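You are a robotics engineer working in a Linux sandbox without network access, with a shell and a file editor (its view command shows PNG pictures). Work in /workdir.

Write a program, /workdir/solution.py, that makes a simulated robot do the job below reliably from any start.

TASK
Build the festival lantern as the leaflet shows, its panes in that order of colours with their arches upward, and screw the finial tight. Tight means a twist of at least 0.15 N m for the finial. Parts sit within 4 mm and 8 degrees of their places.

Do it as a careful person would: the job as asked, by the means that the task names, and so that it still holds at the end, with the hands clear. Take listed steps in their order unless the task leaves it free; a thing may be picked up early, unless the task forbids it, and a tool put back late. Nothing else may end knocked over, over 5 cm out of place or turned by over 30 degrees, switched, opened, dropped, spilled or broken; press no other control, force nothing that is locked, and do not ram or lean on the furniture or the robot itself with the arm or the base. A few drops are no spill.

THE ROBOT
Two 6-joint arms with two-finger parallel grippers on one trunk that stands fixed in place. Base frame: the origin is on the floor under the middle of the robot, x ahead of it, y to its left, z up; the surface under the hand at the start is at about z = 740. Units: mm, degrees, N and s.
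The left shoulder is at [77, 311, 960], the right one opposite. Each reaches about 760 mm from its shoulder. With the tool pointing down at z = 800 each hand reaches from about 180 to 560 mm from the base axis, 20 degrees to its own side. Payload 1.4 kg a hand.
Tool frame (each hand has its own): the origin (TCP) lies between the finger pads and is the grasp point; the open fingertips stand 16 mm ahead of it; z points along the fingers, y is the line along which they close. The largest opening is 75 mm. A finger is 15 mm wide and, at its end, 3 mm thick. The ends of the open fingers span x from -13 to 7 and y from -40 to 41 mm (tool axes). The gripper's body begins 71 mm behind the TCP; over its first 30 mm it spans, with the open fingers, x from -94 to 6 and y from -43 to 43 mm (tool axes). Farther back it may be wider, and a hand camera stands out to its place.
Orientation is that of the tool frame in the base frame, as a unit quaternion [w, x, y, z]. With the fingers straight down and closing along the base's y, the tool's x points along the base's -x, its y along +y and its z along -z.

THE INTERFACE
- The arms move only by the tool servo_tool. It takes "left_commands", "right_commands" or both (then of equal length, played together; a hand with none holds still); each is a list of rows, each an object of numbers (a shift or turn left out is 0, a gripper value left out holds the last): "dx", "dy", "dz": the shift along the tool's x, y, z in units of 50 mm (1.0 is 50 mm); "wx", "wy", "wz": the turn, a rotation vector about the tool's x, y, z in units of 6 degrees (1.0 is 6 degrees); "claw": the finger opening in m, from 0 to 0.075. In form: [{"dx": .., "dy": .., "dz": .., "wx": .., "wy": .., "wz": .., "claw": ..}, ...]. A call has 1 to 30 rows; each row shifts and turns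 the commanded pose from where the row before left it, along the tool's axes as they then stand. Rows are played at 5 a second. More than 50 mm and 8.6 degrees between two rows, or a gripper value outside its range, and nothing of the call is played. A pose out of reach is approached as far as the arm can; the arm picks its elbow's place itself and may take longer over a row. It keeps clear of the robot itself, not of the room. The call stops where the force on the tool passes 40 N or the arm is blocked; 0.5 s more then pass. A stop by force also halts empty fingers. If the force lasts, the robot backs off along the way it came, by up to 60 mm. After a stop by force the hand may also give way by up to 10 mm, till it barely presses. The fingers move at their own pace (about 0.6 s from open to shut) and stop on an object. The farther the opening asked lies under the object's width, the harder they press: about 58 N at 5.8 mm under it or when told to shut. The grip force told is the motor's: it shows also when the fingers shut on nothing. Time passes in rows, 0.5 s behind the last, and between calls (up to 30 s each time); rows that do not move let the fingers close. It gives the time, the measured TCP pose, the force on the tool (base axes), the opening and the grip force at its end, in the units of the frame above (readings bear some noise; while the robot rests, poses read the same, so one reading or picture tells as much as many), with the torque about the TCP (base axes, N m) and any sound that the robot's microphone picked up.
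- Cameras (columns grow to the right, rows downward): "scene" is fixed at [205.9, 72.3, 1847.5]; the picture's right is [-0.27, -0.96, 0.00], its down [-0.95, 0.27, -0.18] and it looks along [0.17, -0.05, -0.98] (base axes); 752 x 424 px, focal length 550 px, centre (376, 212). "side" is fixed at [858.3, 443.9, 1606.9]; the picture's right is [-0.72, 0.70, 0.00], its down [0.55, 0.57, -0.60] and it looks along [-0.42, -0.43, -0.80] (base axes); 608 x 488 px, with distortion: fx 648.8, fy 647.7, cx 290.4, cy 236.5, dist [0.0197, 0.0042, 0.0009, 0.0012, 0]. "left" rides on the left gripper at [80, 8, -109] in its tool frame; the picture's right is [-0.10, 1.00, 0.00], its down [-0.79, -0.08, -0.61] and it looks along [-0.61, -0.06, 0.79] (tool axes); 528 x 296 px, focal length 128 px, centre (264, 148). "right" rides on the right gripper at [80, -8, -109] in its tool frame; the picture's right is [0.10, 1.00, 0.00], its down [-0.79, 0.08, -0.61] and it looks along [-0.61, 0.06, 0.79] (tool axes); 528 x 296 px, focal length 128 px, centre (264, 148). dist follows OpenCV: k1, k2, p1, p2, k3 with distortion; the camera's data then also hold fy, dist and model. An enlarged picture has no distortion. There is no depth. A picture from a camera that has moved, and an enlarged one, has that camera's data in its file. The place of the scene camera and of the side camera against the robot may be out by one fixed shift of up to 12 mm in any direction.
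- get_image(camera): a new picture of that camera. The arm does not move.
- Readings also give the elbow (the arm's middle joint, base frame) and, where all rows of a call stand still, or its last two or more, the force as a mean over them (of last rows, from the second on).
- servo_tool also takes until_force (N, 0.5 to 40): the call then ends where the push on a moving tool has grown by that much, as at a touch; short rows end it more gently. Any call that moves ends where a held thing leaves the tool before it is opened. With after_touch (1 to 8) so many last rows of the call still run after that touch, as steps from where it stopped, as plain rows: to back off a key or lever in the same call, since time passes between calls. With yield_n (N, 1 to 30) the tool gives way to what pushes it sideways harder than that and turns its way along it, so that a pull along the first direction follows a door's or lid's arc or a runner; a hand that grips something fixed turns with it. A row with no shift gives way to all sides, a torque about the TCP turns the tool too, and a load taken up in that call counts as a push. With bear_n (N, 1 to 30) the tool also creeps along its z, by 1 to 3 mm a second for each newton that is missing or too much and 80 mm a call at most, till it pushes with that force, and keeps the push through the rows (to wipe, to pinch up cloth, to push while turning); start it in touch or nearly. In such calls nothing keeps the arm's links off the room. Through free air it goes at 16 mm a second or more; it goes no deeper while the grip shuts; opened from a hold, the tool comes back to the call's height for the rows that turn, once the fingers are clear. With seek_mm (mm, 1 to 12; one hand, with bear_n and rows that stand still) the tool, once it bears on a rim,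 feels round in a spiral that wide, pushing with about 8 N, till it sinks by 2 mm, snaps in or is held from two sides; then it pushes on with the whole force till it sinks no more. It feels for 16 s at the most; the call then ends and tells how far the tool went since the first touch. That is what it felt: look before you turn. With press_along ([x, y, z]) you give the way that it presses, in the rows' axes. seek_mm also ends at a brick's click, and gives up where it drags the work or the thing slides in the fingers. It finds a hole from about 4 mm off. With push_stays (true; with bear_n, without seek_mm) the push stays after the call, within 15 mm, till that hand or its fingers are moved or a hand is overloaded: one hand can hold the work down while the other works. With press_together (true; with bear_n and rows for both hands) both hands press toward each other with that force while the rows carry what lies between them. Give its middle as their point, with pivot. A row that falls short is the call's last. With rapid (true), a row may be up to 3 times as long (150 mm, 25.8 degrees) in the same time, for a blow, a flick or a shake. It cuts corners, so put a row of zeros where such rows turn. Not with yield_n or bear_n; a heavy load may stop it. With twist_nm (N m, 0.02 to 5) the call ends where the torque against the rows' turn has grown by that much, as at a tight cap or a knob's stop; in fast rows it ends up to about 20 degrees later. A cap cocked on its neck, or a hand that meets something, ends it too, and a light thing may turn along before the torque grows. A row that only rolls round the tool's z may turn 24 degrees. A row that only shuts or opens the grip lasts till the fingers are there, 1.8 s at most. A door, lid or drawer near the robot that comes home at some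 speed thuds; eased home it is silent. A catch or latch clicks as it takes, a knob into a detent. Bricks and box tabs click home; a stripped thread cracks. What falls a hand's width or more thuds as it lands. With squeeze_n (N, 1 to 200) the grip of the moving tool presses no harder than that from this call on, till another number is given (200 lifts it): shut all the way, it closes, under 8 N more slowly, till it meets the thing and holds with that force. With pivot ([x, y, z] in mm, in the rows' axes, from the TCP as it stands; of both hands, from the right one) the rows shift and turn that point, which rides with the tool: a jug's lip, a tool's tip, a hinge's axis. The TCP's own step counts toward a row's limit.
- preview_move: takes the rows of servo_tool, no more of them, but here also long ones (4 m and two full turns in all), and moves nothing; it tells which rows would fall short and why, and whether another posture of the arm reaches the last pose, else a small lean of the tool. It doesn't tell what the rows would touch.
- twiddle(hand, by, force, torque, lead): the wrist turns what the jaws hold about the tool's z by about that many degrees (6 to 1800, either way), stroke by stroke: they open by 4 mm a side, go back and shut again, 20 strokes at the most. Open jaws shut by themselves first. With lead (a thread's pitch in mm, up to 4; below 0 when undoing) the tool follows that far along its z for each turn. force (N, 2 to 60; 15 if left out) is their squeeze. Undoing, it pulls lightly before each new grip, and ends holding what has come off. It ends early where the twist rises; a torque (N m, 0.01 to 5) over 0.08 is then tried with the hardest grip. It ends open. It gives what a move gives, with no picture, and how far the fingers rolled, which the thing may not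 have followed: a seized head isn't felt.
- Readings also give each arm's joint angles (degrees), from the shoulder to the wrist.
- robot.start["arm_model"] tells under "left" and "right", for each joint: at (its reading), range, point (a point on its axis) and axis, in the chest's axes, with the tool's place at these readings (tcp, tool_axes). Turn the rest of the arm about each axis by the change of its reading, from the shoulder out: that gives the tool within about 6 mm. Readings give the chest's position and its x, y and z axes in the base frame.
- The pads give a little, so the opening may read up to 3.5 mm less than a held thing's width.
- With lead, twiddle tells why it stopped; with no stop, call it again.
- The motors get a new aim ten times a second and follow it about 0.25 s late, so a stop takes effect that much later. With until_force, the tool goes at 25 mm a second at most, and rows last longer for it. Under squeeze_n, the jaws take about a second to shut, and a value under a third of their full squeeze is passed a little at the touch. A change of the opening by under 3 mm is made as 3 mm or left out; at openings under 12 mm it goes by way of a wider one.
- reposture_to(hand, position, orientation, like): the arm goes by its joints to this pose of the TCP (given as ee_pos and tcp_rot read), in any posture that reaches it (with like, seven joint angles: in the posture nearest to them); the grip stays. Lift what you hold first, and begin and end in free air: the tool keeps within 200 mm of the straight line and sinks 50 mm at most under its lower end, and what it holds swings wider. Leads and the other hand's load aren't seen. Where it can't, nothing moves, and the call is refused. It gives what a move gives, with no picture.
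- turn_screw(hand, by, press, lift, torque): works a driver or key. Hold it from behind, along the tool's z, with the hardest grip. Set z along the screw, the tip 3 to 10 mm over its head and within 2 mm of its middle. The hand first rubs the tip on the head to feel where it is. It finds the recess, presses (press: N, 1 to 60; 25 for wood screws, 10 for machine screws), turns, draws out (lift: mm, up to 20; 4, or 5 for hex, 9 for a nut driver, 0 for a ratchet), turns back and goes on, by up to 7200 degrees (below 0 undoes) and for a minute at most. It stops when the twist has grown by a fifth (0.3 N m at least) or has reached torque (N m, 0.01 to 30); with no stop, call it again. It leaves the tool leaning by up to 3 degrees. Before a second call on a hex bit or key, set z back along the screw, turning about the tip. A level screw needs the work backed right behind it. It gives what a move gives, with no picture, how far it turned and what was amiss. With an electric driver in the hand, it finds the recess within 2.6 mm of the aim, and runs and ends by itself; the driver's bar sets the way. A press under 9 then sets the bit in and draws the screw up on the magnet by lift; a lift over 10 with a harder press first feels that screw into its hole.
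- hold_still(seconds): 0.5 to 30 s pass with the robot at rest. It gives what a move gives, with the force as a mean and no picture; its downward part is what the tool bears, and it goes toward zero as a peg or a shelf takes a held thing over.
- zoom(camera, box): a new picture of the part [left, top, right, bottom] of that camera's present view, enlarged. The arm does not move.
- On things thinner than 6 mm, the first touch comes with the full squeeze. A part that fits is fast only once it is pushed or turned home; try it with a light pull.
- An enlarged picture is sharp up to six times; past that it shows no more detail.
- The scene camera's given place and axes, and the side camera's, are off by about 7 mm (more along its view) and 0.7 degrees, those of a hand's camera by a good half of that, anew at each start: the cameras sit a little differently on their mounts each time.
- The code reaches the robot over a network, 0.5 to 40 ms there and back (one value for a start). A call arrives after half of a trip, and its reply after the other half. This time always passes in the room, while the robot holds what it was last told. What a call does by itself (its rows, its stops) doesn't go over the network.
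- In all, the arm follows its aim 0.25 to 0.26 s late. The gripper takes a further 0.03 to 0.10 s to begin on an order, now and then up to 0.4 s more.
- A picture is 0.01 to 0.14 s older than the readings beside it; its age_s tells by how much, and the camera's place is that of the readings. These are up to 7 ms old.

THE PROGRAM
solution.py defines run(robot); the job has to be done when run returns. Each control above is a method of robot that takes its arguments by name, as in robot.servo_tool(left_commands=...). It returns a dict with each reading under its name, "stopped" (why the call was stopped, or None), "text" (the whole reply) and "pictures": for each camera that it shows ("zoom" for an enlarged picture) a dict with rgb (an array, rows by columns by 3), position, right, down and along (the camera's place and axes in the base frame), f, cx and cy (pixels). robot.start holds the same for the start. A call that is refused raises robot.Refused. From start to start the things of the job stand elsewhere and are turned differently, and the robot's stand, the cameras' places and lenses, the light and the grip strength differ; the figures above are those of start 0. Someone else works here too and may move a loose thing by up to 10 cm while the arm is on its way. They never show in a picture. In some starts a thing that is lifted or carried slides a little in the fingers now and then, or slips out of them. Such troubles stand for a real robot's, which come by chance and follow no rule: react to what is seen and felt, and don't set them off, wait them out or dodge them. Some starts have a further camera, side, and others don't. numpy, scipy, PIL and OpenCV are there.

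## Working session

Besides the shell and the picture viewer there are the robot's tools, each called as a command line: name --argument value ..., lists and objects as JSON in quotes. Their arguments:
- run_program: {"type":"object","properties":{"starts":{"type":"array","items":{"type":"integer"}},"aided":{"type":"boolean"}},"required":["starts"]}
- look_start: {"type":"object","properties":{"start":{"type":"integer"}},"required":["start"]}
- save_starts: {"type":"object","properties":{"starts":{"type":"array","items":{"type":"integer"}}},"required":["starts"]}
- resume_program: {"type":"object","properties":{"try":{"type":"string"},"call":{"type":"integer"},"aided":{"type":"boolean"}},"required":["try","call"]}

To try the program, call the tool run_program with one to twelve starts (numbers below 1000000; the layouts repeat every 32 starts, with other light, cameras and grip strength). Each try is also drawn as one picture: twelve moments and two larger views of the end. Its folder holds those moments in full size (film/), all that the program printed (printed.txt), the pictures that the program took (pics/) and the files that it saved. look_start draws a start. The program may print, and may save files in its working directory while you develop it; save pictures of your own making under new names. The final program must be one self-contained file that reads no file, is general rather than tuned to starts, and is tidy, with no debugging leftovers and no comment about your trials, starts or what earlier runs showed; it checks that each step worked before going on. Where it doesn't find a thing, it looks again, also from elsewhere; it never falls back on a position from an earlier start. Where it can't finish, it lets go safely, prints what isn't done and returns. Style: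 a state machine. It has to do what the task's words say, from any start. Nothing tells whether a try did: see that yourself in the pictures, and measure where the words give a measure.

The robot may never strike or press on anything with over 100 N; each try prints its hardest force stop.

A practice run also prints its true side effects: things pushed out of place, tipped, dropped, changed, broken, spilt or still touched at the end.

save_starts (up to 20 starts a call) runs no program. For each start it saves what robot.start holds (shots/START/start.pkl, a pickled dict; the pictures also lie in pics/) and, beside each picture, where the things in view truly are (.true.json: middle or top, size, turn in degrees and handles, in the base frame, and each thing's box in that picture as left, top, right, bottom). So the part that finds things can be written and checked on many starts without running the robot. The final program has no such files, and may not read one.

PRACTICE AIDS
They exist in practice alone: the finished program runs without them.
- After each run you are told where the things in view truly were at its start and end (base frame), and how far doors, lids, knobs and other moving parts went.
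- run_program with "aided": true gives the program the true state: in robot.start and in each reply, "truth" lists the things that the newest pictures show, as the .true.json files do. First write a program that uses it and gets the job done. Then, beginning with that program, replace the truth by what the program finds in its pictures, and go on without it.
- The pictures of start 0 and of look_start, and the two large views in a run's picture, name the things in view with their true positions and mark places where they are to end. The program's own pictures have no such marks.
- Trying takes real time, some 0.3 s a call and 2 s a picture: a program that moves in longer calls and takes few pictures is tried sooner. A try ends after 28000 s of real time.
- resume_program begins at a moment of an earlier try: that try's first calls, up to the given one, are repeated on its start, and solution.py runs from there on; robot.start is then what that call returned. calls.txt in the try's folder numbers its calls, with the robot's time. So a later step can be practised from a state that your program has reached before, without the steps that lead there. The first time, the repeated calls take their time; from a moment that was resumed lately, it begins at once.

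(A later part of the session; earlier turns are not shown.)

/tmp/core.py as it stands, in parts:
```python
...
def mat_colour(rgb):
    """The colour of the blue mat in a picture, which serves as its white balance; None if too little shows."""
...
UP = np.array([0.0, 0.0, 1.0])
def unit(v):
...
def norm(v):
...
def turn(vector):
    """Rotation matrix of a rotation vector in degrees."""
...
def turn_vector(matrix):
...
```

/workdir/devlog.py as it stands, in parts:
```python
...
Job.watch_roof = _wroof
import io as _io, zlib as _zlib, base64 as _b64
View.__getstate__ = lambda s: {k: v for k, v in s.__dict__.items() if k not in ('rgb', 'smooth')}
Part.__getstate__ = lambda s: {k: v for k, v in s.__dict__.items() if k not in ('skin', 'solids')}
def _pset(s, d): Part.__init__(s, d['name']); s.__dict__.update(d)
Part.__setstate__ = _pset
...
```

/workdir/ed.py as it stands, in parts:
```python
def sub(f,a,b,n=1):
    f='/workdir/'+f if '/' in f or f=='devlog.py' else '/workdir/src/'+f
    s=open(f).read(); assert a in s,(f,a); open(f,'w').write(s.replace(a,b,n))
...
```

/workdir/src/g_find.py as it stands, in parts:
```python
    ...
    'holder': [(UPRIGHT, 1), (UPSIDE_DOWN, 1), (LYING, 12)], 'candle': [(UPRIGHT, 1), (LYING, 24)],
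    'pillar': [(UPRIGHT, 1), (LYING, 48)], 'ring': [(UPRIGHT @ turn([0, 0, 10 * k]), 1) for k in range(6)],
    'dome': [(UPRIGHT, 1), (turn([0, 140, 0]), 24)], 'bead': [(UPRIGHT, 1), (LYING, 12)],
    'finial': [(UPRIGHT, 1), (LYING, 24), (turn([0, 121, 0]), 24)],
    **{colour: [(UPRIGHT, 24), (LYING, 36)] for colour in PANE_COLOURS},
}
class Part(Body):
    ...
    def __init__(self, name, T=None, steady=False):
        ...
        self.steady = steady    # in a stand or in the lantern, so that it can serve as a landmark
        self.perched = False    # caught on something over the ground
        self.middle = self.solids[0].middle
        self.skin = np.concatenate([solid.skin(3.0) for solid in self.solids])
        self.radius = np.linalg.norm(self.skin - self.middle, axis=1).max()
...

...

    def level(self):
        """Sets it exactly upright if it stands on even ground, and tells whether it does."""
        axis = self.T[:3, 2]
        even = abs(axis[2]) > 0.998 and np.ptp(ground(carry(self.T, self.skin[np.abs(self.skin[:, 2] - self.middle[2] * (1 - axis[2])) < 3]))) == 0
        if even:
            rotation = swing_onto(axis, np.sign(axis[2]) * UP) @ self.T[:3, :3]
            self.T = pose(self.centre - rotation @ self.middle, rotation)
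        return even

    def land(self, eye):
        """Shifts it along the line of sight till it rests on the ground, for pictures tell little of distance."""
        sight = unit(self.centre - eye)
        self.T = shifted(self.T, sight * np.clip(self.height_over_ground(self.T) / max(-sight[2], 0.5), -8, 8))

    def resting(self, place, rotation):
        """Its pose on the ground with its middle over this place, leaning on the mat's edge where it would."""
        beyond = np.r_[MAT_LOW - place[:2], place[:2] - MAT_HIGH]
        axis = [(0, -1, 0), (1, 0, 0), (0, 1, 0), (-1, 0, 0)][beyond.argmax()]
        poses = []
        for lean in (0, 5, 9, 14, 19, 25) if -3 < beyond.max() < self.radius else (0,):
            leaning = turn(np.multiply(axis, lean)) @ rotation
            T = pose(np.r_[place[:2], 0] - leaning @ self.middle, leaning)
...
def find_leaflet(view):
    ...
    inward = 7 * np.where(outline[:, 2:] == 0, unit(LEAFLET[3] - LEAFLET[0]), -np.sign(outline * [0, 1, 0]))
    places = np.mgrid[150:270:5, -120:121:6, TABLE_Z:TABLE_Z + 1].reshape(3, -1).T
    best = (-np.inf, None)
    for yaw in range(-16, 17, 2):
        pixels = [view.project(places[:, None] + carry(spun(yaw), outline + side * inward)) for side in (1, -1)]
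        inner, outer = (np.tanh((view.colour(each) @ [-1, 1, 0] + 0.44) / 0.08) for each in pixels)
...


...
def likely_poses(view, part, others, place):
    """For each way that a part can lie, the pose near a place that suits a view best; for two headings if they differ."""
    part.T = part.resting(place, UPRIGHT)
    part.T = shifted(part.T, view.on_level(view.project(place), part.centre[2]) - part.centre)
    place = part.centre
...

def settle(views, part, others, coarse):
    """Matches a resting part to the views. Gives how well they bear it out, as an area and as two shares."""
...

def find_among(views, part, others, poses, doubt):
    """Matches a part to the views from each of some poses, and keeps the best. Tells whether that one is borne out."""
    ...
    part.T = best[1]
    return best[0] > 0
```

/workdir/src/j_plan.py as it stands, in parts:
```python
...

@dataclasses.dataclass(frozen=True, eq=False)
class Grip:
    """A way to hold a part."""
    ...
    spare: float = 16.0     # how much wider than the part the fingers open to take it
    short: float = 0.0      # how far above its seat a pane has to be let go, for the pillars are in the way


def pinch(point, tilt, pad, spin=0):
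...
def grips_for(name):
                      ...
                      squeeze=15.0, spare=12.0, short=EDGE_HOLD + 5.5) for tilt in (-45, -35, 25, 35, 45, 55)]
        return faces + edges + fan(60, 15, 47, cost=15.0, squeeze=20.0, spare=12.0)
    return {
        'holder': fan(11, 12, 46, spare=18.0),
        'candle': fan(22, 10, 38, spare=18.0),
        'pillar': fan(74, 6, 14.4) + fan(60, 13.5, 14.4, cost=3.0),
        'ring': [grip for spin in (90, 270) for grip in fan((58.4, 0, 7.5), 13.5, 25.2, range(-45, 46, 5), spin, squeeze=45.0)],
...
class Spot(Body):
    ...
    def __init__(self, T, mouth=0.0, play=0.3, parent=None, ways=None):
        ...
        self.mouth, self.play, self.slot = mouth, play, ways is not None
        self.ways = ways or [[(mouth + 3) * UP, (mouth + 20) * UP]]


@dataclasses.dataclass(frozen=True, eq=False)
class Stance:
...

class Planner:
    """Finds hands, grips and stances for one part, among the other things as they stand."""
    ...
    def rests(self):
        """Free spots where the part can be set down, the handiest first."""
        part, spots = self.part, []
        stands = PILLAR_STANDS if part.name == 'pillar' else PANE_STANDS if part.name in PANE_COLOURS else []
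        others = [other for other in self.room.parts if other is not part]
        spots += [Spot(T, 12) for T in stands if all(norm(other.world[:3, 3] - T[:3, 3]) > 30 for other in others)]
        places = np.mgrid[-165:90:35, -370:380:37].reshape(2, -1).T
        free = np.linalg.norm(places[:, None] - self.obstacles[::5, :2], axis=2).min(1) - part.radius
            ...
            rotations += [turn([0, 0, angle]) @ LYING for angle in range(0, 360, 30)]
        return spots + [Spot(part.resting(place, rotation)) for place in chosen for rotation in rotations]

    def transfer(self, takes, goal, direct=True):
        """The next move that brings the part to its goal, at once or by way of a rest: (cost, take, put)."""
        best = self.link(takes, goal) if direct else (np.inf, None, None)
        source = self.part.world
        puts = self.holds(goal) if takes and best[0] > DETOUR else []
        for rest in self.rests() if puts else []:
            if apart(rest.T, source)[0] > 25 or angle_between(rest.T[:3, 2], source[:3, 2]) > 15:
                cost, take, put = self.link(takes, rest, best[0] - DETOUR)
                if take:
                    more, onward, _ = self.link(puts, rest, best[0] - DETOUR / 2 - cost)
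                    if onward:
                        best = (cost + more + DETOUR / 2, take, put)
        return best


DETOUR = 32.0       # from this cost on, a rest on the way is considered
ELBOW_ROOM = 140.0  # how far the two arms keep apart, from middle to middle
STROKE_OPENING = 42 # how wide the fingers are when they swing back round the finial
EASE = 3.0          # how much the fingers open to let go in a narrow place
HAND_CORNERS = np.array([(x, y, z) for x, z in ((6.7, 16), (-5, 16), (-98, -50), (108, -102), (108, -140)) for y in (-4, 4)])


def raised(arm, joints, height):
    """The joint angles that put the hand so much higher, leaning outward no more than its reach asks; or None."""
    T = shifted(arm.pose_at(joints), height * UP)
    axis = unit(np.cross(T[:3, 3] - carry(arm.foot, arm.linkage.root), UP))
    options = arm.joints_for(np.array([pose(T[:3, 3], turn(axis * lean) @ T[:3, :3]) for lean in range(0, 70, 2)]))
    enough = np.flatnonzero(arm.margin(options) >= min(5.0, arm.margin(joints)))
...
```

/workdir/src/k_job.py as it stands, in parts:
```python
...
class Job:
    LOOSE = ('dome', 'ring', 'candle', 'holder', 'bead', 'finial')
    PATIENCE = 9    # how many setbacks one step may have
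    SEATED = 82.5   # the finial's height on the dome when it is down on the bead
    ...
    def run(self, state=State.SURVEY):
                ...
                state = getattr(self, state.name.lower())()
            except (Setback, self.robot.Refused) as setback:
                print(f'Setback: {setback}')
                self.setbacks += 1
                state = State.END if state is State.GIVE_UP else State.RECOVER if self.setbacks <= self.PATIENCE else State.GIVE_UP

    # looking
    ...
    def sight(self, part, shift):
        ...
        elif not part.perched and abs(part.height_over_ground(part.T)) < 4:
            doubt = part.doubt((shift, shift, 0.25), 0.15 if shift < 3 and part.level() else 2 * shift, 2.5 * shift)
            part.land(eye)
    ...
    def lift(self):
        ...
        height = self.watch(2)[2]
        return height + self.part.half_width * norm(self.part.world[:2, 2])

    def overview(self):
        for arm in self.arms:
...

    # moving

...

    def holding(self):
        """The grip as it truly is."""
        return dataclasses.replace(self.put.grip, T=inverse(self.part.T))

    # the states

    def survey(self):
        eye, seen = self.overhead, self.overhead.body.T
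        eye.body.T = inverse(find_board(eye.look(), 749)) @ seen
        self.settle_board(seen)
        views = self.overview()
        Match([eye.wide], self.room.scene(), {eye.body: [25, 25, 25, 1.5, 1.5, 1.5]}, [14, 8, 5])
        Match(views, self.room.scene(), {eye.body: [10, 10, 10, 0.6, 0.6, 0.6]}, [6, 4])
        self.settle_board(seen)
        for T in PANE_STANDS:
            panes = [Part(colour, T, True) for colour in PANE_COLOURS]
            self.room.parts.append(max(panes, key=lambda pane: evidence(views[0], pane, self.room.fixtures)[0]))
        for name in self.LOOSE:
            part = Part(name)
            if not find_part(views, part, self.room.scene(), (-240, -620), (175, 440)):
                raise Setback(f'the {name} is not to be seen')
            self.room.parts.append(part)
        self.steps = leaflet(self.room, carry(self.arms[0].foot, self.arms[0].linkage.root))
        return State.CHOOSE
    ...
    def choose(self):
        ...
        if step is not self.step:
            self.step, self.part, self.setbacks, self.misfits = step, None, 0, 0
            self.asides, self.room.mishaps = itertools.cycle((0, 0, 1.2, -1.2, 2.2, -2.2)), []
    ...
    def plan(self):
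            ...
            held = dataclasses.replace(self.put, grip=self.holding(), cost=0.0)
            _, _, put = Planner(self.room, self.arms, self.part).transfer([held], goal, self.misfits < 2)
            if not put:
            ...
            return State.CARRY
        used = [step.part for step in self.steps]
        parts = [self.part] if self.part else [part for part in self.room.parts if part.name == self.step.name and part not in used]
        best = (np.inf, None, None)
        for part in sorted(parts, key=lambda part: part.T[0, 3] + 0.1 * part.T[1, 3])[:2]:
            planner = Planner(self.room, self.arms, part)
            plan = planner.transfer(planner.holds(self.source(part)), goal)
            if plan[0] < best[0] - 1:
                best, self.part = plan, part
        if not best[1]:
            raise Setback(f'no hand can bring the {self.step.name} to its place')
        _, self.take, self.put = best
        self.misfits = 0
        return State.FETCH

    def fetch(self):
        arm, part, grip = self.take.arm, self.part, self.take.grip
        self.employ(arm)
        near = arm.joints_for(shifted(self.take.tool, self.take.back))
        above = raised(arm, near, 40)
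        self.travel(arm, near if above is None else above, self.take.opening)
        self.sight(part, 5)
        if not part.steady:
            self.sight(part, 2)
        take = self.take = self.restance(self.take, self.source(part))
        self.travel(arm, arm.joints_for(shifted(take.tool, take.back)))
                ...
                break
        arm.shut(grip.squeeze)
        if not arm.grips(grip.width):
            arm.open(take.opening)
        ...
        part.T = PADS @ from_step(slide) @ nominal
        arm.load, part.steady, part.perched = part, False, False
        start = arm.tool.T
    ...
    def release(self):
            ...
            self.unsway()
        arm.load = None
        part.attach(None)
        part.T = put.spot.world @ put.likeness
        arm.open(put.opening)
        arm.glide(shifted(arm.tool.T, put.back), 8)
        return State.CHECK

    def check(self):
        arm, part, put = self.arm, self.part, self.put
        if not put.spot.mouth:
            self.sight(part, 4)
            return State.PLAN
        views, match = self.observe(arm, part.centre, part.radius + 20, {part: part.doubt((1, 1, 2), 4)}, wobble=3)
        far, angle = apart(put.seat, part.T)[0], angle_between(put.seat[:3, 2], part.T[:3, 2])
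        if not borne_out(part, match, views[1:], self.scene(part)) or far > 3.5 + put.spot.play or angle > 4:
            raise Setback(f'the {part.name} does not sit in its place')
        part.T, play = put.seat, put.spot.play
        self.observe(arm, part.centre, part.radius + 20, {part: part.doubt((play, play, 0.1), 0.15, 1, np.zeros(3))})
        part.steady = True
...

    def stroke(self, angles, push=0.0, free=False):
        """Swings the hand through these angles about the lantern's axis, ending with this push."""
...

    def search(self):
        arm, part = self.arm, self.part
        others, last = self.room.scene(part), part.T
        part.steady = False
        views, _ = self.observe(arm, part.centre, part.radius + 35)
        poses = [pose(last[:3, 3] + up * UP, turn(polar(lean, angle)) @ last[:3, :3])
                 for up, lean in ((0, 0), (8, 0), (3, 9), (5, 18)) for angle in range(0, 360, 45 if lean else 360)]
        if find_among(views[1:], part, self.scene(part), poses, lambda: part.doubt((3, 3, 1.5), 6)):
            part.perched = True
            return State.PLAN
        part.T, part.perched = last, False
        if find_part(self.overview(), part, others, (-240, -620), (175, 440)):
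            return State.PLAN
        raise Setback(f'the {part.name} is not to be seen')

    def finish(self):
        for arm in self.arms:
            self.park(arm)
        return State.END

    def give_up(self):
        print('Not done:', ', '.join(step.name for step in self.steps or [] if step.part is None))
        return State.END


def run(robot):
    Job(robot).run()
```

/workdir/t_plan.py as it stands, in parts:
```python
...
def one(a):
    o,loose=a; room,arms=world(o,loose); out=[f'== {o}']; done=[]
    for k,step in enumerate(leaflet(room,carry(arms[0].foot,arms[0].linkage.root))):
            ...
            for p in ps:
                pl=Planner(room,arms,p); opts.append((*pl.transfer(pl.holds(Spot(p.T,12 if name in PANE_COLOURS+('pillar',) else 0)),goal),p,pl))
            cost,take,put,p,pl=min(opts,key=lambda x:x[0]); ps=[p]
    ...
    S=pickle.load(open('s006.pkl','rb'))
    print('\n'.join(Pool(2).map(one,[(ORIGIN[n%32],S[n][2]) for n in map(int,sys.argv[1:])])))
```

View /tmp/h.png

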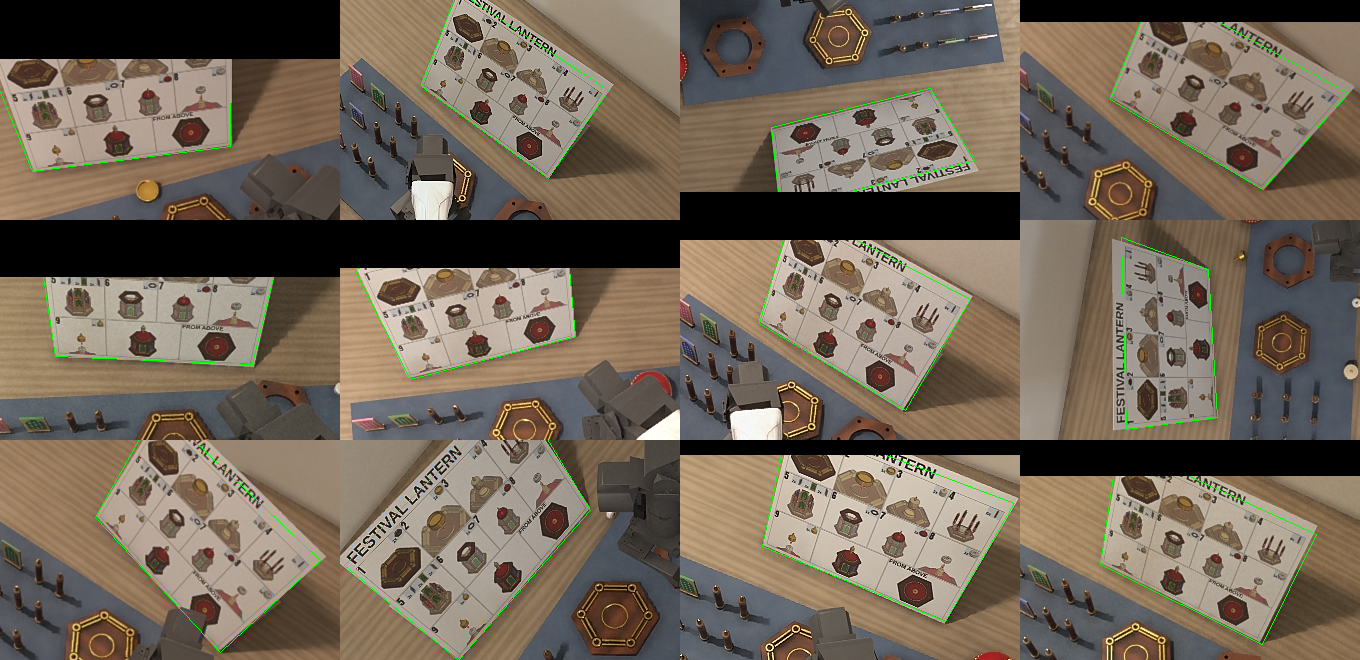

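```bash
cd /workdir
python3 - <<'E'
from ed import *
f='src/g_find.py'
sub(f,"np.mgrid[150:270:5, -120:121:6,","np.mgrid[130:280:5, -150:151:6,")
sub(f,"range(-16, 17, 2):\n        pixels","range(-22, 23, 2):\n        pixels")
sub(f,"""        self.perched = False    # caught on something over the ground
""","""        self.perched = False    # caught on something over the ground
        self.known = False      # seen from near by since it last came to rest
""")
cut(f,"    def level(self):","    def land(",'''    def level(self):
        """Sets it exactly as it would rest if it lies nearly so on even ground, and tells whether it does."""
        axis, points = self.T[:3, 2], carry(self.T, self.skin)
        if np.ptp(ground(points[points[:, 2] < points[:, 2].min() + 0.4 * self.radius])) > 0:
            return False
        for rest, _ in RESTS[self.name]:
            goal = np.r_[unit(axis[:2]) * norm(rest[:2, 2]), rest[2, 2]]
            rotation = swing_onto(axis, goal) @ self.T[:3, :3]
            if self.name in PANE_COLOURS:
                rotation = swing_onto(rotation[:, 1], rotation[:, 1] * [1, 1, 0]) @ rotation
            if norm(turn_vector(rotation @ self.T[:3, :3].T)) < np.clip(120 / self.radius, 2.5, 8):
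                self.T = pose(self.centre - rotation @ self.middle, rotation)
                return True
        return False

    def guises(self):
        """Its pose, and for the bead also the one with its two ends changed over; the more upright first."""
        poses = [self.T] + [self.T @ pose(2 * self.middle, UPSIDE_DOWN)] * (self.name == 'bead')
        return [T for T in poses if T[2, 2] > max(each[2, 2] for each in poses) - 1]

''')
cut(f,"def settle(views","def find_among(",'''def settle(view, part, others):
    """Matches a resting part to a view. Gives how well that bears it out, or 0 if it does not."""
    eye = view.camera.world[:3, 3]
    for searches, shift in (([14, 9, 6], (6, 6, 2)), ([6, 4], (3, 3, 1.5)), ([4], (1, 1, 0.3))):
        flat = len(searches) == 1 and part.level()
        part.land(eye)
        match = Match([view], others + [part], {part: part.doubt(shift, 0.2 if flat else 8, 12)}, searches, [part], 3.0)
    good, area = evidence(view, part, others)
    edges = match.support(within=2.0)[1]
    size = min(0.25 * part.radius, 0.6 * part.half_width) * part.radius
    if good < max(0.35 * area, size) or edges < 0.4:
        return 0.0
    return good * edges * (1.0 if flat else 0.85) * (0.7 if part.name == 'holder' and part.T[2, 2] < 0.8 else 1.0)


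def find_part(views, part, others, low=(-240, -700), high=(340, 480), expected=False):
    """Searches the views for a part that rests between two corners. Sets its pose and tells whether it was found."""
    before, places = part.T, []
    for gain, view, place in sorted((each for view in views for each in likely_places(view, part, others, low, high, 4)),
                                    key=lambda each: -each[0]):
        if len(places) < (3 if expected else 7) and all(norm(place - other) > 0.6 * part.radius for _, other in places):
            places.append((view, place))
    poses = sorted((each for view, place in places for each in likely_poses(view, part, others, place)), key=lambda each: -each[0])
    best = (0.0, before)
    for _, view, T in [(0, views[0], before)] * expected + poses[:6 if expected else 10]:
        part.T = T
        score = settle(view, part, others) * (1.1 if T is before else 1.0)
        best = max(best, (score, part.T), key=lambda pair: pair[0])
    part.T = best[1]
    return best[0] > 0


''')
sub(f,"""    for gain, view, place in sorted((each""","""    for _, view, place in sorted((each""")
sub(f,"""                                    key=lambda each: -each[0]):
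        if len(places)""","""                                 key=lambda each: -each[0]):
        if len(places)""")
sub(f,"""    'pillar': [(UPRIGHT, 1), (LYING, 48)],""","""    'pillar': [(LYING, 48)],""")
sub(f,"""    **{colour: [(UPRIGHT, 24), (LYING, 36)] for colour in PANE_COLOURS},""","""    **{colour: [(LYING, 36), (UPRIGHT, 24)] for colour in PANE_COLOURS},""")
sub(f,"""    part.T = part.resting(place, UPRIGHT)
""","""    part.T = part.resting(place, RESTS[part.name][0][0])
""")
sub(f,"""    return best[0] > 0
""","""    return best[0] > 0
""")
f='src/j_plan.py'
sub(f,"""    short: float = 0.0      # how far above its seat a pane has to be let go, for the pillars are in the way
""","""    short: float = 0.0      # how far above its seat a pane has to be let go, for the pillars are in the way
    scrape: bool = False    # whether the fingertips have to touch the ground
""")
sub(f,"        return faces + edges + fan(60, 15, 47, cost=15.0, squeeze=20.0, spare=12.0)\n",
"""        flat = [Grip(pinch((1.3 * side, 0, height), side * tilt, (6.7 if side * (tilt - 90) > 0 else -5.0, 16)), 47,
                     8 + abs(tilt - 90) / 20 + abs(height - 70) / 15, squeeze=25.0, spare=12.0, scrape=True)
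                for side in (1, -1) for tilt in (45, 56, 62, 70, 80, 90, 105, 120, 135) for height in (70, 45, 20)]
        return faces + edges + flat
""")
sub(f,"""        'pillar': fan(74, 6, 14.4) + fan(60, 13.5, 14.4, cost=3.0),""",
"""        'pillar': fan(74, 6, 14.4) + [grip for height, cost in ((76, 3.0), (56, 4.0), (34, 6.0))
                                      for grip in fan(height, 13.5, 14.4, range(-135, 136, 10), cost=cost)],""")
sub(f,'''@dataclasses.dataclass(frozen=True, eq=False)
class Stance:''','''    def holds(self, part):
        """Whether a part sits here."""
        return (self.mouth > 0 and norm(part.world[:3, 3] - self.world[:3, 3]) < 3.5 + self.play
                and angle_between(part.world[:3, 2], self.world[:3, 2]) < 4)


@dataclasses.dataclass(frozen=True, eq=False)
class Stance:''')
sub(f,"(mouth + 20) * UP]]\n\n\n    def holds","(mouth + 20) * UP]]\n\n    def holds")
sub(f,'''        part, spots = self.part, []
        stands = PILLAR_STANDS if part.name == 'pillar' else PANE_STANDS if part.name in PANE_COLOURS else []
        others = [other for other in self.room.parts if other is not part]
        spots += [Spot(T, 12) for T in stands if all(norm(other.world[:3, 3] - T[:3, 3]) > 30 for other in others)]
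''','''        part, stands = self.part, free_stands(self.room, self.part)
''')
sub(f,"return spots + [Spot(part.resting(place, rotation))","return stands + [Spot(part.resting(place, rotation))")
sub(f,"class Planner:",'''def free_stands(room, part):
    """The stands that would take a part."""
    stands = PILLAR_STANDS if part.name == 'pillar' else PANE_STANDS if part.name in PANE_COLOURS else []
    others = np.concatenate([carry(other.world, other.skin) for other in room.parts if other is not part])
    return [Spot(T, 12) for T in stands if np.linalg.norm(others - T[:3, 3] - 12 * UP, axis=1).min() > 6 + part.half_width]


class Planner:''')
cut(f,"    def transfer(self","\n\nDETOUR =",'''    def transfer(self, takes, goal, direct=True):
        """The next move that brings the part to its goal, at once or by way of a rest: (cost, take, put)."""
        best = self.link(takes, goal) if direct else (np.inf, None, None)
        source = self.part.world
        puts = self.holds(goal) if takes and best[0] > DETOUR else []
        for rest in self.rests() if puts else []:
            if apart(rest.T, source)[0] > 25 or angle_between(rest.T[:3, 2], source[:3, 2]) > 15:
                more, onward, _ = self.link(puts, rest, best[0] - DETOUR / 2 - takes[0].cost)
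                cost, take, put = self.link(takes, rest, best[0] - DETOUR / 2 - more) if onward else (0, None, None)
                if take and cost + more + DETOUR / 2 < best[0]:
                    best = (cost + more + DETOUR / 2, take, put)
        return best

    def next_move(self, takes, goal, direct=True):
        """As transfer; where that finds no way, a move toward a stand, or at least to a handier rest."""
        best = self.transfer(takes, goal, direct)
        if takes and not best[1] and self.part.world[2, 2] < 0.9:
            for stand in free_stands(self.room, self.part)[:3]:
                cost, take, put = self.transfer(takes, stand)
                best = min(best, (cost + 2 * DETOUR, take, put), key=lambda move: move[0])
        if takes and not best[1]:
            for rest in self.rests():
                cost, take, put = self.link(takes, rest, best[0] - 4 * DETOUR)
                if take and apart(rest.T, self.part.world)[0] > 40:
                    best = (cost + 4 * DETOUR, take, put)
        return best
''')
f='src/k_job.py'
sub(f,"""            except (Setback, self.robot.Refused) as setback:
                print(f'Setback: {setback}')
                self.setbacks += 1
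                state = State.END if state is State.GIVE_UP else State.RECOVER if self.setbacks <= self.PATIENCE else State.GIVE_UP
""","""            except (Setback, self.robot.Refused, np.linalg.LinAlgError) as setback:
                print(f'Setback: {setback}')
                self.setbacks += 1
                last_resort = {State.GIVE_UP: State.FINISH, State.FINISH: State.END}
                state = last_resort.get(state, State.RECOVER if self.setbacks <= self.PATIENCE else State.GIVE_UP)
""")
sub(f,"PATIENCE = 9 ","PATIENCE = 14")
sub(f,"""        return height + self.part.half_width * norm(self.part.world[:2, 2])""","""        return height + self.part.half_width * norm(np.cross(self.part.world[:3, 2], self.put.seat[:3, 2]))""")
cut(f,"    def overview(self):","    # moving",'''    def identify(self, part):
        """Works out from near by how a part lies. Tells whether that is about as it was thought to."""
        centre, axis, reach = part.centre, part.T[:3, 2], part.radius + 30
        views, _ = self.observe(self.arm, centre, reach + 15)
        if not find_part(views[1:], part, self.scene(part), centre - reach, centre + reach, expected=True):
            raise Setback(f'the {part.name} is not where it was')
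        part.known = True
        return norm(part.centre - centre) < 15 and angle_between(part.T[:3, 2], axis) < 15

    def overview(self):
        """Enlarged pictures of the table from above, with the arms out of the way."""
        for arm in self.arms:
            self.park(arm)
        self.overhead.look()
        middles = (-40, 230), (-40, -60), (-40, -350), (190, -350), (190, 150), (-40, -560)
        return [self.overhead.zoom((x, y, 20), 215) for x, y in middles]

    def vantages(self):
        """Further sets of pictures of the table, from the hands' cameras in one place after another."""
        for arm, place in itertools.product(self.arms[::-1], ((430, 130, 1020), (450, 400, 1000), (300, 150, 1020))):
            self.employ(arm)
            self.travel(arm, self.posture(arm, place, 15), 75)
            self.observe(arm, np.zeros(3), 110, wobble=3)
            x, y, _ = arm.eye.body.world[:3, 3]
            yield [arm.eye.zoom((x + ahead, y + aside, 0), 130) for ahead in (20, 220) for aside in (-110, 110)]

    def locate(self, part, overview):
        """Searches the whole table for a part."""
        part.known = part.perched = False
        for views in itertools.chain([overview], self.vantages()):
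            if find_part(views, part, self.scene(part)):
                return
        raise Setback(f'the {part.name} is not to be seen')

''')
sub(f,"""    def holding(self):
        \"\"\"The grip as it truly is.\"\"\"
        return dataclasses.replace(self.put.grip, T=inverse(self.part.T))
""","""    def holding(self):
        \"\"\"The grip as it truly is.\"\"\"
        return dataclasses.replace(self.put.grip, T=inverse(self.part.T))

    def book(self, spot):
        \"\"\"Notes that the part sits at a spot, and gives the state that follows.\"\"\"
        part = self.part
        part.T = min(spot.world @ likenesses(part.name), key=lambda T: apart(T, part.T)[1])
        doubt = part.doubt((spot.play, spot.play, 0.1), 0.15, 1, np.zeros(3))
        self.observe(self.arm, part.centre, part.radius + 20, {part: doubt})
        part.steady, part.perched = True, False
        if spot is not self.step.spot:
            return State.PLAN
        part.attach(spot.parent)
        self.step.part = part
        return State.CHOOSE
""")
sub(f,"""        for name in self.LOOSE:
            part = Part(name)
            if not find_part(views, part, self.room.scene(), (-240, -620), (175, 440)):
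                raise Setback(f'the {name} is not to be seen')
            self.room.parts.append(part)
""","""        loose = [Part(name) for name in self.LOOSE]
        for part in loose:
            if find_part(views, part, self.scene()):
                self.room.parts.append(part)
        for part in loose:
            if part not in self.room.parts:
                self.locate(part, [])
                self.room.parts.append(part)
""")
sub(f,"Planner(self.room, self.arms, self.part).transfer([held]","Planner(self.room, self.arms, self.part).next_move([held]")
cut(f,"        used = [step.part for step in self.steps]","    def fetch(self):",'''        used = [step.part for step in self.steps]
        parts = sorted((part for part in self.room.parts if part.name == self.step.name and part not in used),
                       key=lambda part: part.steady * (1000 + part.T[0, 3] + 0.1 * part.T[1, 3]))
        best = (np.inf, None, None)
        for k, part in enumerate(parts):
            if best[1] and (k > 1 or not self.part.steady):
                break
            for part.T in part.guises():
                planner = Planner(self.room, self.arms, part)
                move = planner.next_move(planner.holds(self.source(part)), goal)
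                if move[0] < best[0] - 1:
                    best, self.part, guise = move, part, part.T
        if not best[1]:
            self.part = parts[0]
            raise Setback(f'no hand can bring the {self.step.name} to its place')
        _, self.take, self.put = best
        self.part.T, self.misfits = guise, 0
        return State.FETCH

''')
sub(f,"""        self.sight(part, 5)
        if not part.steady:
            self.sight(part, 2)
""","""        if not (part.steady or part.perched or part.known or self.identify(part)):
            return State.PLAN
        self.sight(part, 5 if part.steady else 3)
""")
sub(f,"""        arm.shut(grip.squeeze)
        if not arm.grips(grip.width):""","""        if grip.scrape:
            arm.glide(shifted(part.world @ hold, -2.5 * UP), 4, False)
        arm.shut(grip.squeeze)
        if not arm.grips(grip.width):""")
sub(f,"""        arm.load, part.steady, part.perched = part, False, False""","""        arm.load, part.steady, part.perched, part.known = part, False, False, False""")
cut(f,"    def check(self):","    def stroke(self",'''    def check(self):
        part, spot = self.part, self.put.spot
        if not spot.mouth:
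            self.identify(part)
            return State.PLAN
        views, match = self.observe(self.arm, part.centre, part.radius + 20, {part: part.doubt((1, 1, 2), 4)}, wobble=3)
        if not (borne_out(part, match, views[1:], self.scene(part)) and spot.holds(part)):
            raise Setback(f'the {part.name} does not sit in its place')
        return self.book(spot)

''')
cut(f,"    def search(self):","def run(robot):",'''    def search(self):
        """Looks for the part where it last was or where it came from, and then all over the table."""
        arm, part = self.arm, self.part
        part.steady = False
        self.robot.hold_still(seconds=2)
        for last in [part.T] + [self.take.seat] * bool(self.take and self.take.spot.mouth and self.take.seat[2, 2] > 0.9):
            part.T = last
            views, _ = self.observe(arm, part.centre, part.radius + 35)
            poses = [pose(last[:3, 3] + up * UP, turn(polar(lean, angle)) @ last[:3, :3])
                     for up, lean in ((0, 0), (8, 0), (3, 9), (5, 18)) for angle in range(0, 360, 45 if lean else 360)]
            if find_among(views[1:], part, self.scene(part), poses, lambda: part.doubt((3, 3, 1.5), 6)):
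                for spot in [self.step.spot] + free_stands(self.room, part):
                    if spot.holds(part):
                        return self.book(spot)
                upright = part.name in PANE_COLOURS + ('pillar',) and part.T[2, 2] > 0.7
                part.perched, part.known = upright or part.height_over_ground(part.T) > 5, False
                return State.PLAN
        self.locate(part, self.overview())
        return State.PLAN

    def give_up(self):
        """Sets down what the hand holds."""
        arm = self.arm
        if arm and arm.load:
            planner = Planner(self.room, self.arms, self.part)
            put = next(filter(None, (planner.stance(arm, self.holding(), rest) for rest in planner.rests())), None)
            if put:
                self.travel(arm, arm.joints_for(shifted(put.tool, put.way[-1])))
            arm.play([shifted(arm.aim, -10 * k * UP) for k in range(1, 30)], until_force=6)
            arm.load = None
            self.part.attach(None)
        if arm:
            arm.open(min(arm.gap + 14, 75))
            arm.glide(shifted(arm.tool.T, 30 * unit(UP - arm.tool.T[:3, 2])))
        return State.FINISH

    def finish(self):
        missing = [step.name for step in self.steps if step.part is None] if self.steps else ['the whole lantern']
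        print('Not done: ' + ', '.join(missing) if missing else 'The lantern is built.')
        for arm in self.arms:
            self.park(arm)
        return State.END


''')
sub(f,"""            self.step, self.part, self.setbacks, self.misfits = step, None, 0, 0""","""            self.step, self.part, self.take, self.setbacks, self.misfits = step, None, None, 0, 0""")
sub(f,"""            arm.load = None
            part.attach(None)
            part.T = part.resting(part.centre, part.T[:3, :3])
""","""            arm.load = None
            part.attach(None)
            near = norm((part.world - self.put.seat)[:2, 3]) < 12
            part.T = self.put.seat if near else part.resting(part.centre, part.T[:3, :3])
""")
f='devlog.py'
sub(f,"def _pset(s, d): Part.__init__","def _pset(s, d): Part.__init__")
sub(f,"import io as _io,","""_fp = find_part
def find_part(views, part, others, *a, **k):
    t = _time.process_time(); r = _fp(views, part, others, *a, **k); log('   FIND', r, _pdesc(part), f'{_time.process_time() - t:.0f}s', 'near' if k else '')
    return r
import io as _io,""")
E
cat > t_find.py <<'E'
from dev import *
def truth(n):
    d={}
    for cam in ('scene','side','left','right'):
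        for t in json.load(open(f'shots/{n%32}/pics/000_{cam}.true.json'))['things']: d[t['name'].split()[-1]]=np.array(t['centre'])-origin(n)
    return d
def one(n):
    d=f'runs/006_start{n}/pics/'; P=[loadpic(d+f) for f in('004_scene.png','006_zoom.png','007_zoom.png','008_zoom.png')]; t=time.time()
    cam=Body('cam',T=cam_pose(P[0])); bal=mat_colour(P[0]['rgb']); vs=[View(p,cam,bal) for p in P]
    B=find_board(vs[0],749); cam.T=inverse(B)@cam.T; scene=stocked()
    Match(vs[:1],scene,{cam:[25,25,25,1.5,1.5,1.5]},[14,8,5]); m=Match(vs[1:],scene,{cam:[10,10,10,.6,.6,.6]},[6,4])
    L=Room(pose(origin(n)),find_leaflet(vs[0])).leaflet; scene.append(L); out=f'{n} '; tr=truth(n)
    for k in('dome','ring','candle','holder','bead','finial'):
        p=Part(k); t=time.time(); ok=find_part(vs[1:],p,scene)
        if ok:
            scene.append(p)
            out+=f'{k} {np.round(p.centre-tr.get(k,0))} t{angle_between(p.T[:3,2],UP):.0f} {time.time()-t:.0f}s; '
        else: out+=k+' MISSING; '
    ims=[]
    for p in scene[17:]:
        v=min(vs[1:],key=lambda v:np.abs((v.project(p.centre)-v.size/2)/v.size).max()); c=v.project(p.centre); s=50/(p.radius*v.f/norm(p.centre-cam.T[:3,3]))
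        ims.append(cv2.getRectSubPix(overlay(v,scene,s,only=[p],spacing=2/s),(120,120),tuple(map(float,(c+.5)*s))))
    return out,ims+[ims[0]*0]*(6-len(ims)),(cam.T,bal,[(p.name,p.T) for p in scene[17:]],L.T)
if __name__=='__main__':
    from multiprocessing import Pool
    N=[32,33,34,35,38,39,40,41]; R=Pool(2).map(one,N); print('\n'.join(r[0] for r in R)); sheet(sum([r[1] for r in R],[]),12,'v/a.png'); pickle.dump(dict(zip(N,[r[2] for r in R])),open('s006.pkl','wb'))
E
python3 t_find.py 2>&1 | cut -c1-260 | tail -12
```

```text
32 dome [-0. -1.  1.] t1 1s; ring [ 0. -0.  0.] t0 1s; candle [-1. -0.  0.] t0 1s; holder [ 0. -0.  0.] t2 1s; bead [ 101. -428.   -2.] t0 1s; finial [-179. -257.   13.] t90 1s; 
33 dome [-0. -0.  1.] t1 1s; ring [-0. -0.  1.] t0 1s; candle [-1. -0.  0.] t17 1s; holder [-0. -0.  2.] t6 1s; bead [ -77. -318.    7.] t0 1s; finial [-133. -363.   13.] t90 1s; 
34 dome [-0. -0.  1.] t6 1s; ring [ 0. -0.  0.] t0 1s; candle [0. 0. 0.] t17 1s; holder [-1.  1.  4.] t7 1s; bead [-124.  -88.    7.] t0 1s; finial [-221. -215.    4.] t90 1s; 
35 dome [ 0. -0. -0.] t6 2s; ring [ 0. -0.  0.] t0 1s; candle [-0.  0.  0.] t23 1s; holder [-0. -0. -0.] t0 1s; bead [-197. -334.    8.] t4 1s; finial [ 159. -326.    0.] t121 1s; 
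38 dome [ 0. -0. -0.] t8 2s; ring [ 0. -0.  1.] t0 1s; candle [-0. -0.  0.] t0 1s; holder [ 1. -1.  2.] t14 1s; bead [-219. -254.    4.] t90 1s; finial [-132. -105.   13.] t90 1s; 
39 dome [ 0. -1.  0.] t1 2s; ring [-0. -0.  0.] t0 1s; candle [-0.  0.  0.] t0 1s; holder [-1. -0.  1.] t6 1s; bead [-198. -126.    7.] t7 1s; finial [ 144. -238.    4.] t90 1s; 
40 dome [-0. -1.  0.] t1 1s; ring [-0. -0.  0.] t0 1s; candle [-0. -0.  0.] t0 1s; holder [-1. -0.  2.] t12 1s; bead [ -49. -435.   -2.] t0 1s; finial [-117. -405.   13.] t89 1s; 
41 dome [-0. -0.  1.] t1 1s; ring [-0. -0.  0.] t0 1s; candle [-1.  0.  0.] t21 1s; holder [-0. -0.  0.] t0 1s; bead [ 133. -199.    4.] t90 1s; finial [-193. -251.   13.] t90 1s; 
```

View /workdir/v/a.png

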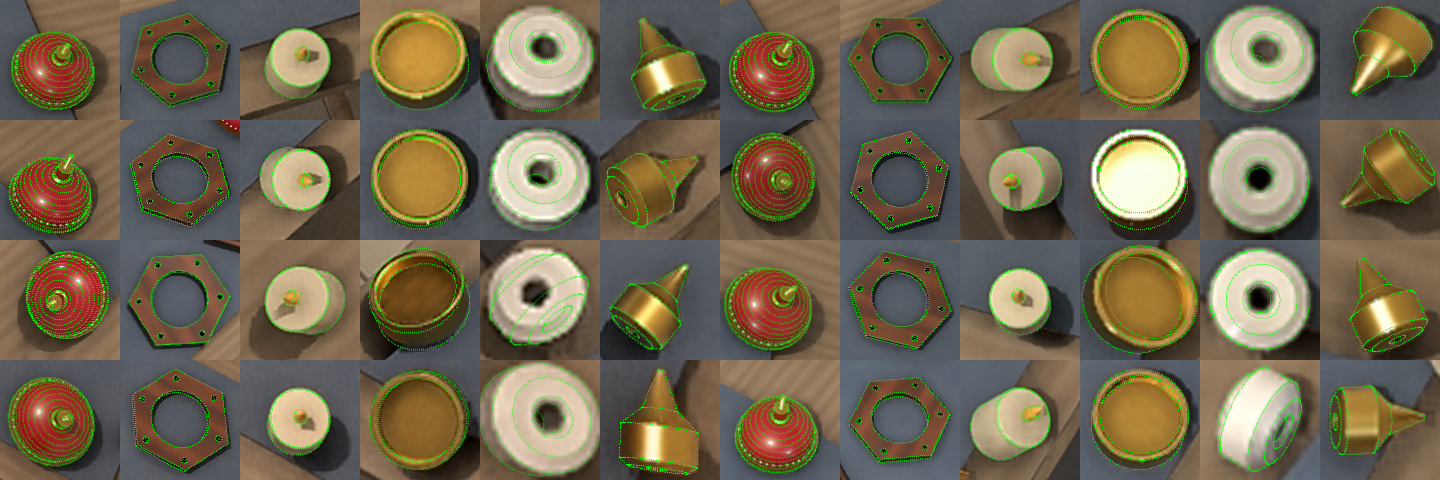

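```bash
cd /workdir && python3 - <<'E'
from ed import *
f='src/g_find.py'
sub(f,"    def level(self):","    def level(self, within):")
sub(f,"< np.clip(120 / self.radius, 2.5, 8):","< within:")
cut(f,"def settle(view","def find_part(",'''def settle(view, part, others):
    """Matches a resting part to a view, freely and then lying flat. Keeps the better, and gives how well it is borne out."""
    def match(shift, tilt, searches):
        part.land(view.camera.world[:3, 3])
        return Match([view], others + [part], {part: part.doubt(shift, tilt, 12)}, searches, [part], 3.0)

    def score(match):
        (good, area), edges = evidence(view, part, others), match.support(within=2.0)[1]
        least = max(0.35 * area, min(0.25 * part.radius, 0.6 * part.half_width) * part.radius)
        unusual = part.name == 'holder' and part.T[2, 2] < 0.8
        return good * edges * (good > least and edges > 0.4) * (0.7 if unusual else 1.0)

    match((6, 6, 2), 8, [14, 9, 6])
    best = (0.85 * score(match((3, 3, 1.5), 8, [6, 4])), part.T)
    if part.level(22):
        match((3, 3, 0.5), 0.2, [7, 5])
        best = max(best, (score(match((1, 1, 0.3), 0.2, [4])), part.T), key=lambda pair: pair[0])
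    part.T = best[1]
    return best[0]


''')
sub('src/k_job.py',"0.15 if shift < 3 and part.level() else 2 * shift","0.15 if part.level(2.5) else 2 * shift")
E
python3 t_find.py 2>&1 | cut -c1-260 | tail -12; sed -i 's/def one(a):\n    o,loose=a/X/' t_plan.py; python3 - <<'E'
from ed import *
sub('./t_plan.py',"o,loose=a; room,arms=world(o,loose)","o,loose,leaf=a; room,arms=world(o,loose,leaf)")
sub('./t_plan.py',"S[n][2]) for","S[n][2],S[n][3]) for")
sub('./t_plan.py',"pl.transfer(","pl.next_move(")
E
FIRST=17 LAST=17 timeout 500 python3 t_plan.py 35 39 41 34 2>&1 | cut -c1-200 | head -20
```

```text
32 dome [ 0. -1.  1.] t1 1s; ring [-0. -0.  0.] t0 1s; candle [-1. -0.  0.] t0 1s; holder [ 0. -0.  0.] t2 1s; bead [ 101. -428.   -2.] t0 1s; finial [-179. -257.   13.] t90 1s; 
33 dome [-0. -0.  1.] t1 1s; ring [-0. -0.  0.] t0 1s; candle [-1. -0.  0.] t17 1s; holder [-0. -0.  2.] t5 1s; bead [ -77. -318.    7.] t0 1s; finial [-133. -363.   13.] t90 1s; 
34 dome [-0. -0.  1.] t6 2s; ring [-0. -0.  0.] t0 1s; candle [0. 0. 1.] t17 1s; holder [ 0. -0. -0.] t0 1s; bead [-124.  -88.    7.] t0 1s; finial [-220. -210.    8.] t0 1s; 
35 dome [ 0. -0. -0.] t6 2s; ring [ 0. -0.  0.] t0 1s; candle [-0.  0.  0.] t23 1s; holder [-0. -0.  0.] t0 1s; bead [-197. -334.    7.] t3 1s; finial [ 159. -326.    0.] t121 1s; 
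38 dome [ 0. -0. -0.] t8 1s; ring [ 0. -0.  1.] t0 1s; candle [-0. -0.  0.] t0 1s; holder [ 1. -1.  3.] t15 1s; bead [-219. -254.    4.] t90 1s; finial [-132. -105.   13.] t90 1s; 
39 dome [ 0. -1.  0.] t1 2s; ring [-0. -0.  0.] t0 1s; candle [-0.  0.  0.] t0 1s; holder [-0. -0.  1.] t4 1s; bead [-198. -126.    7.] t5 1s; finial [ 144. -238.    4.] t90 1s; 
40 dome [-0. -1.  1.] t0 2s; ring [-0. -0.  0.] t0 1s; candle [-0. -0.  0.] t0 1s; holder [-1. -0.  1.] t13 1s; bead [ -50. -435.   -2.] t0 1s; finial [-117. -405.   13.] t90 1s; 
41 dome [-0. -0.  1.] t1 1s; ring [-0. -0.  0.] t0 1s; candle [-1.  0.  0.] t21 1s; holder [-0. -0. -0.] t0 1s; bead [ 133. -199.    4.] t90 1s; finial [-193. -251.   13.] t90 1s; 
== (565, 70)
finial [-156. -133.] 32.5 w25.5 g[0. 0. 9.] | r t46 c3.4 m9 clr6.4,25.0 | r t18 c0.7 m52 clr3.7,25.0 rows 20 look [-247.  203.] 14s REST
finial [0. 0.] 9.6 w25.5 g[-0.  0.  9.] | l t22 c1.6 m31 clr0.4,25.0 | l t80 c4.9 m45 clr25.0,8.3 rows 24 look [-129. -293.] 16s
== (515, -80)
finial [-174.   59.] 32.1 w25.5 g[-0.  0.  9.] | r t45 c1.6 m28 clr0.8,25.0 | r t45 c1.0 m38 clr6.0,25.0 rows 40 look [-110.  300.] 18s REST
finial [0. 0.] 9.5 w25.5 g[-0.  0.  9.] | r t11 c1.1 m31 clr4.6,25.0 | r t85 c4.8 m31 clr25.0,8.8 rows 28 look [-184.  262.] 22s
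== (415, -30)
finial [ -86. -163.] 31.6 w25.5 g[0. 0. 9.] | r t18 c0.8 m44 clr3.7,25.0 | r t15 c1.3 m52 clr7.8,25.0 rows 17 look [-170.  271.] 23s REST
finial [0. 0.] 9.5 w25.5 g[0. 0. 9.] | l t50 c0.6 m50 clr4.2,25.0 | l t40 c8.1 m16 clr25.0,8.3 rows 30 look [  47. -367.] 26s
== (465, -80)
finial [0. 0.] 9.2 w25.5 g[0. 0. 9.] | r t25 c0.9 m41 clr2.5,25.0 | r t25 c8.0 m12 clr25.0,8.7 rows 23 look [-169.  272.] 1s
```

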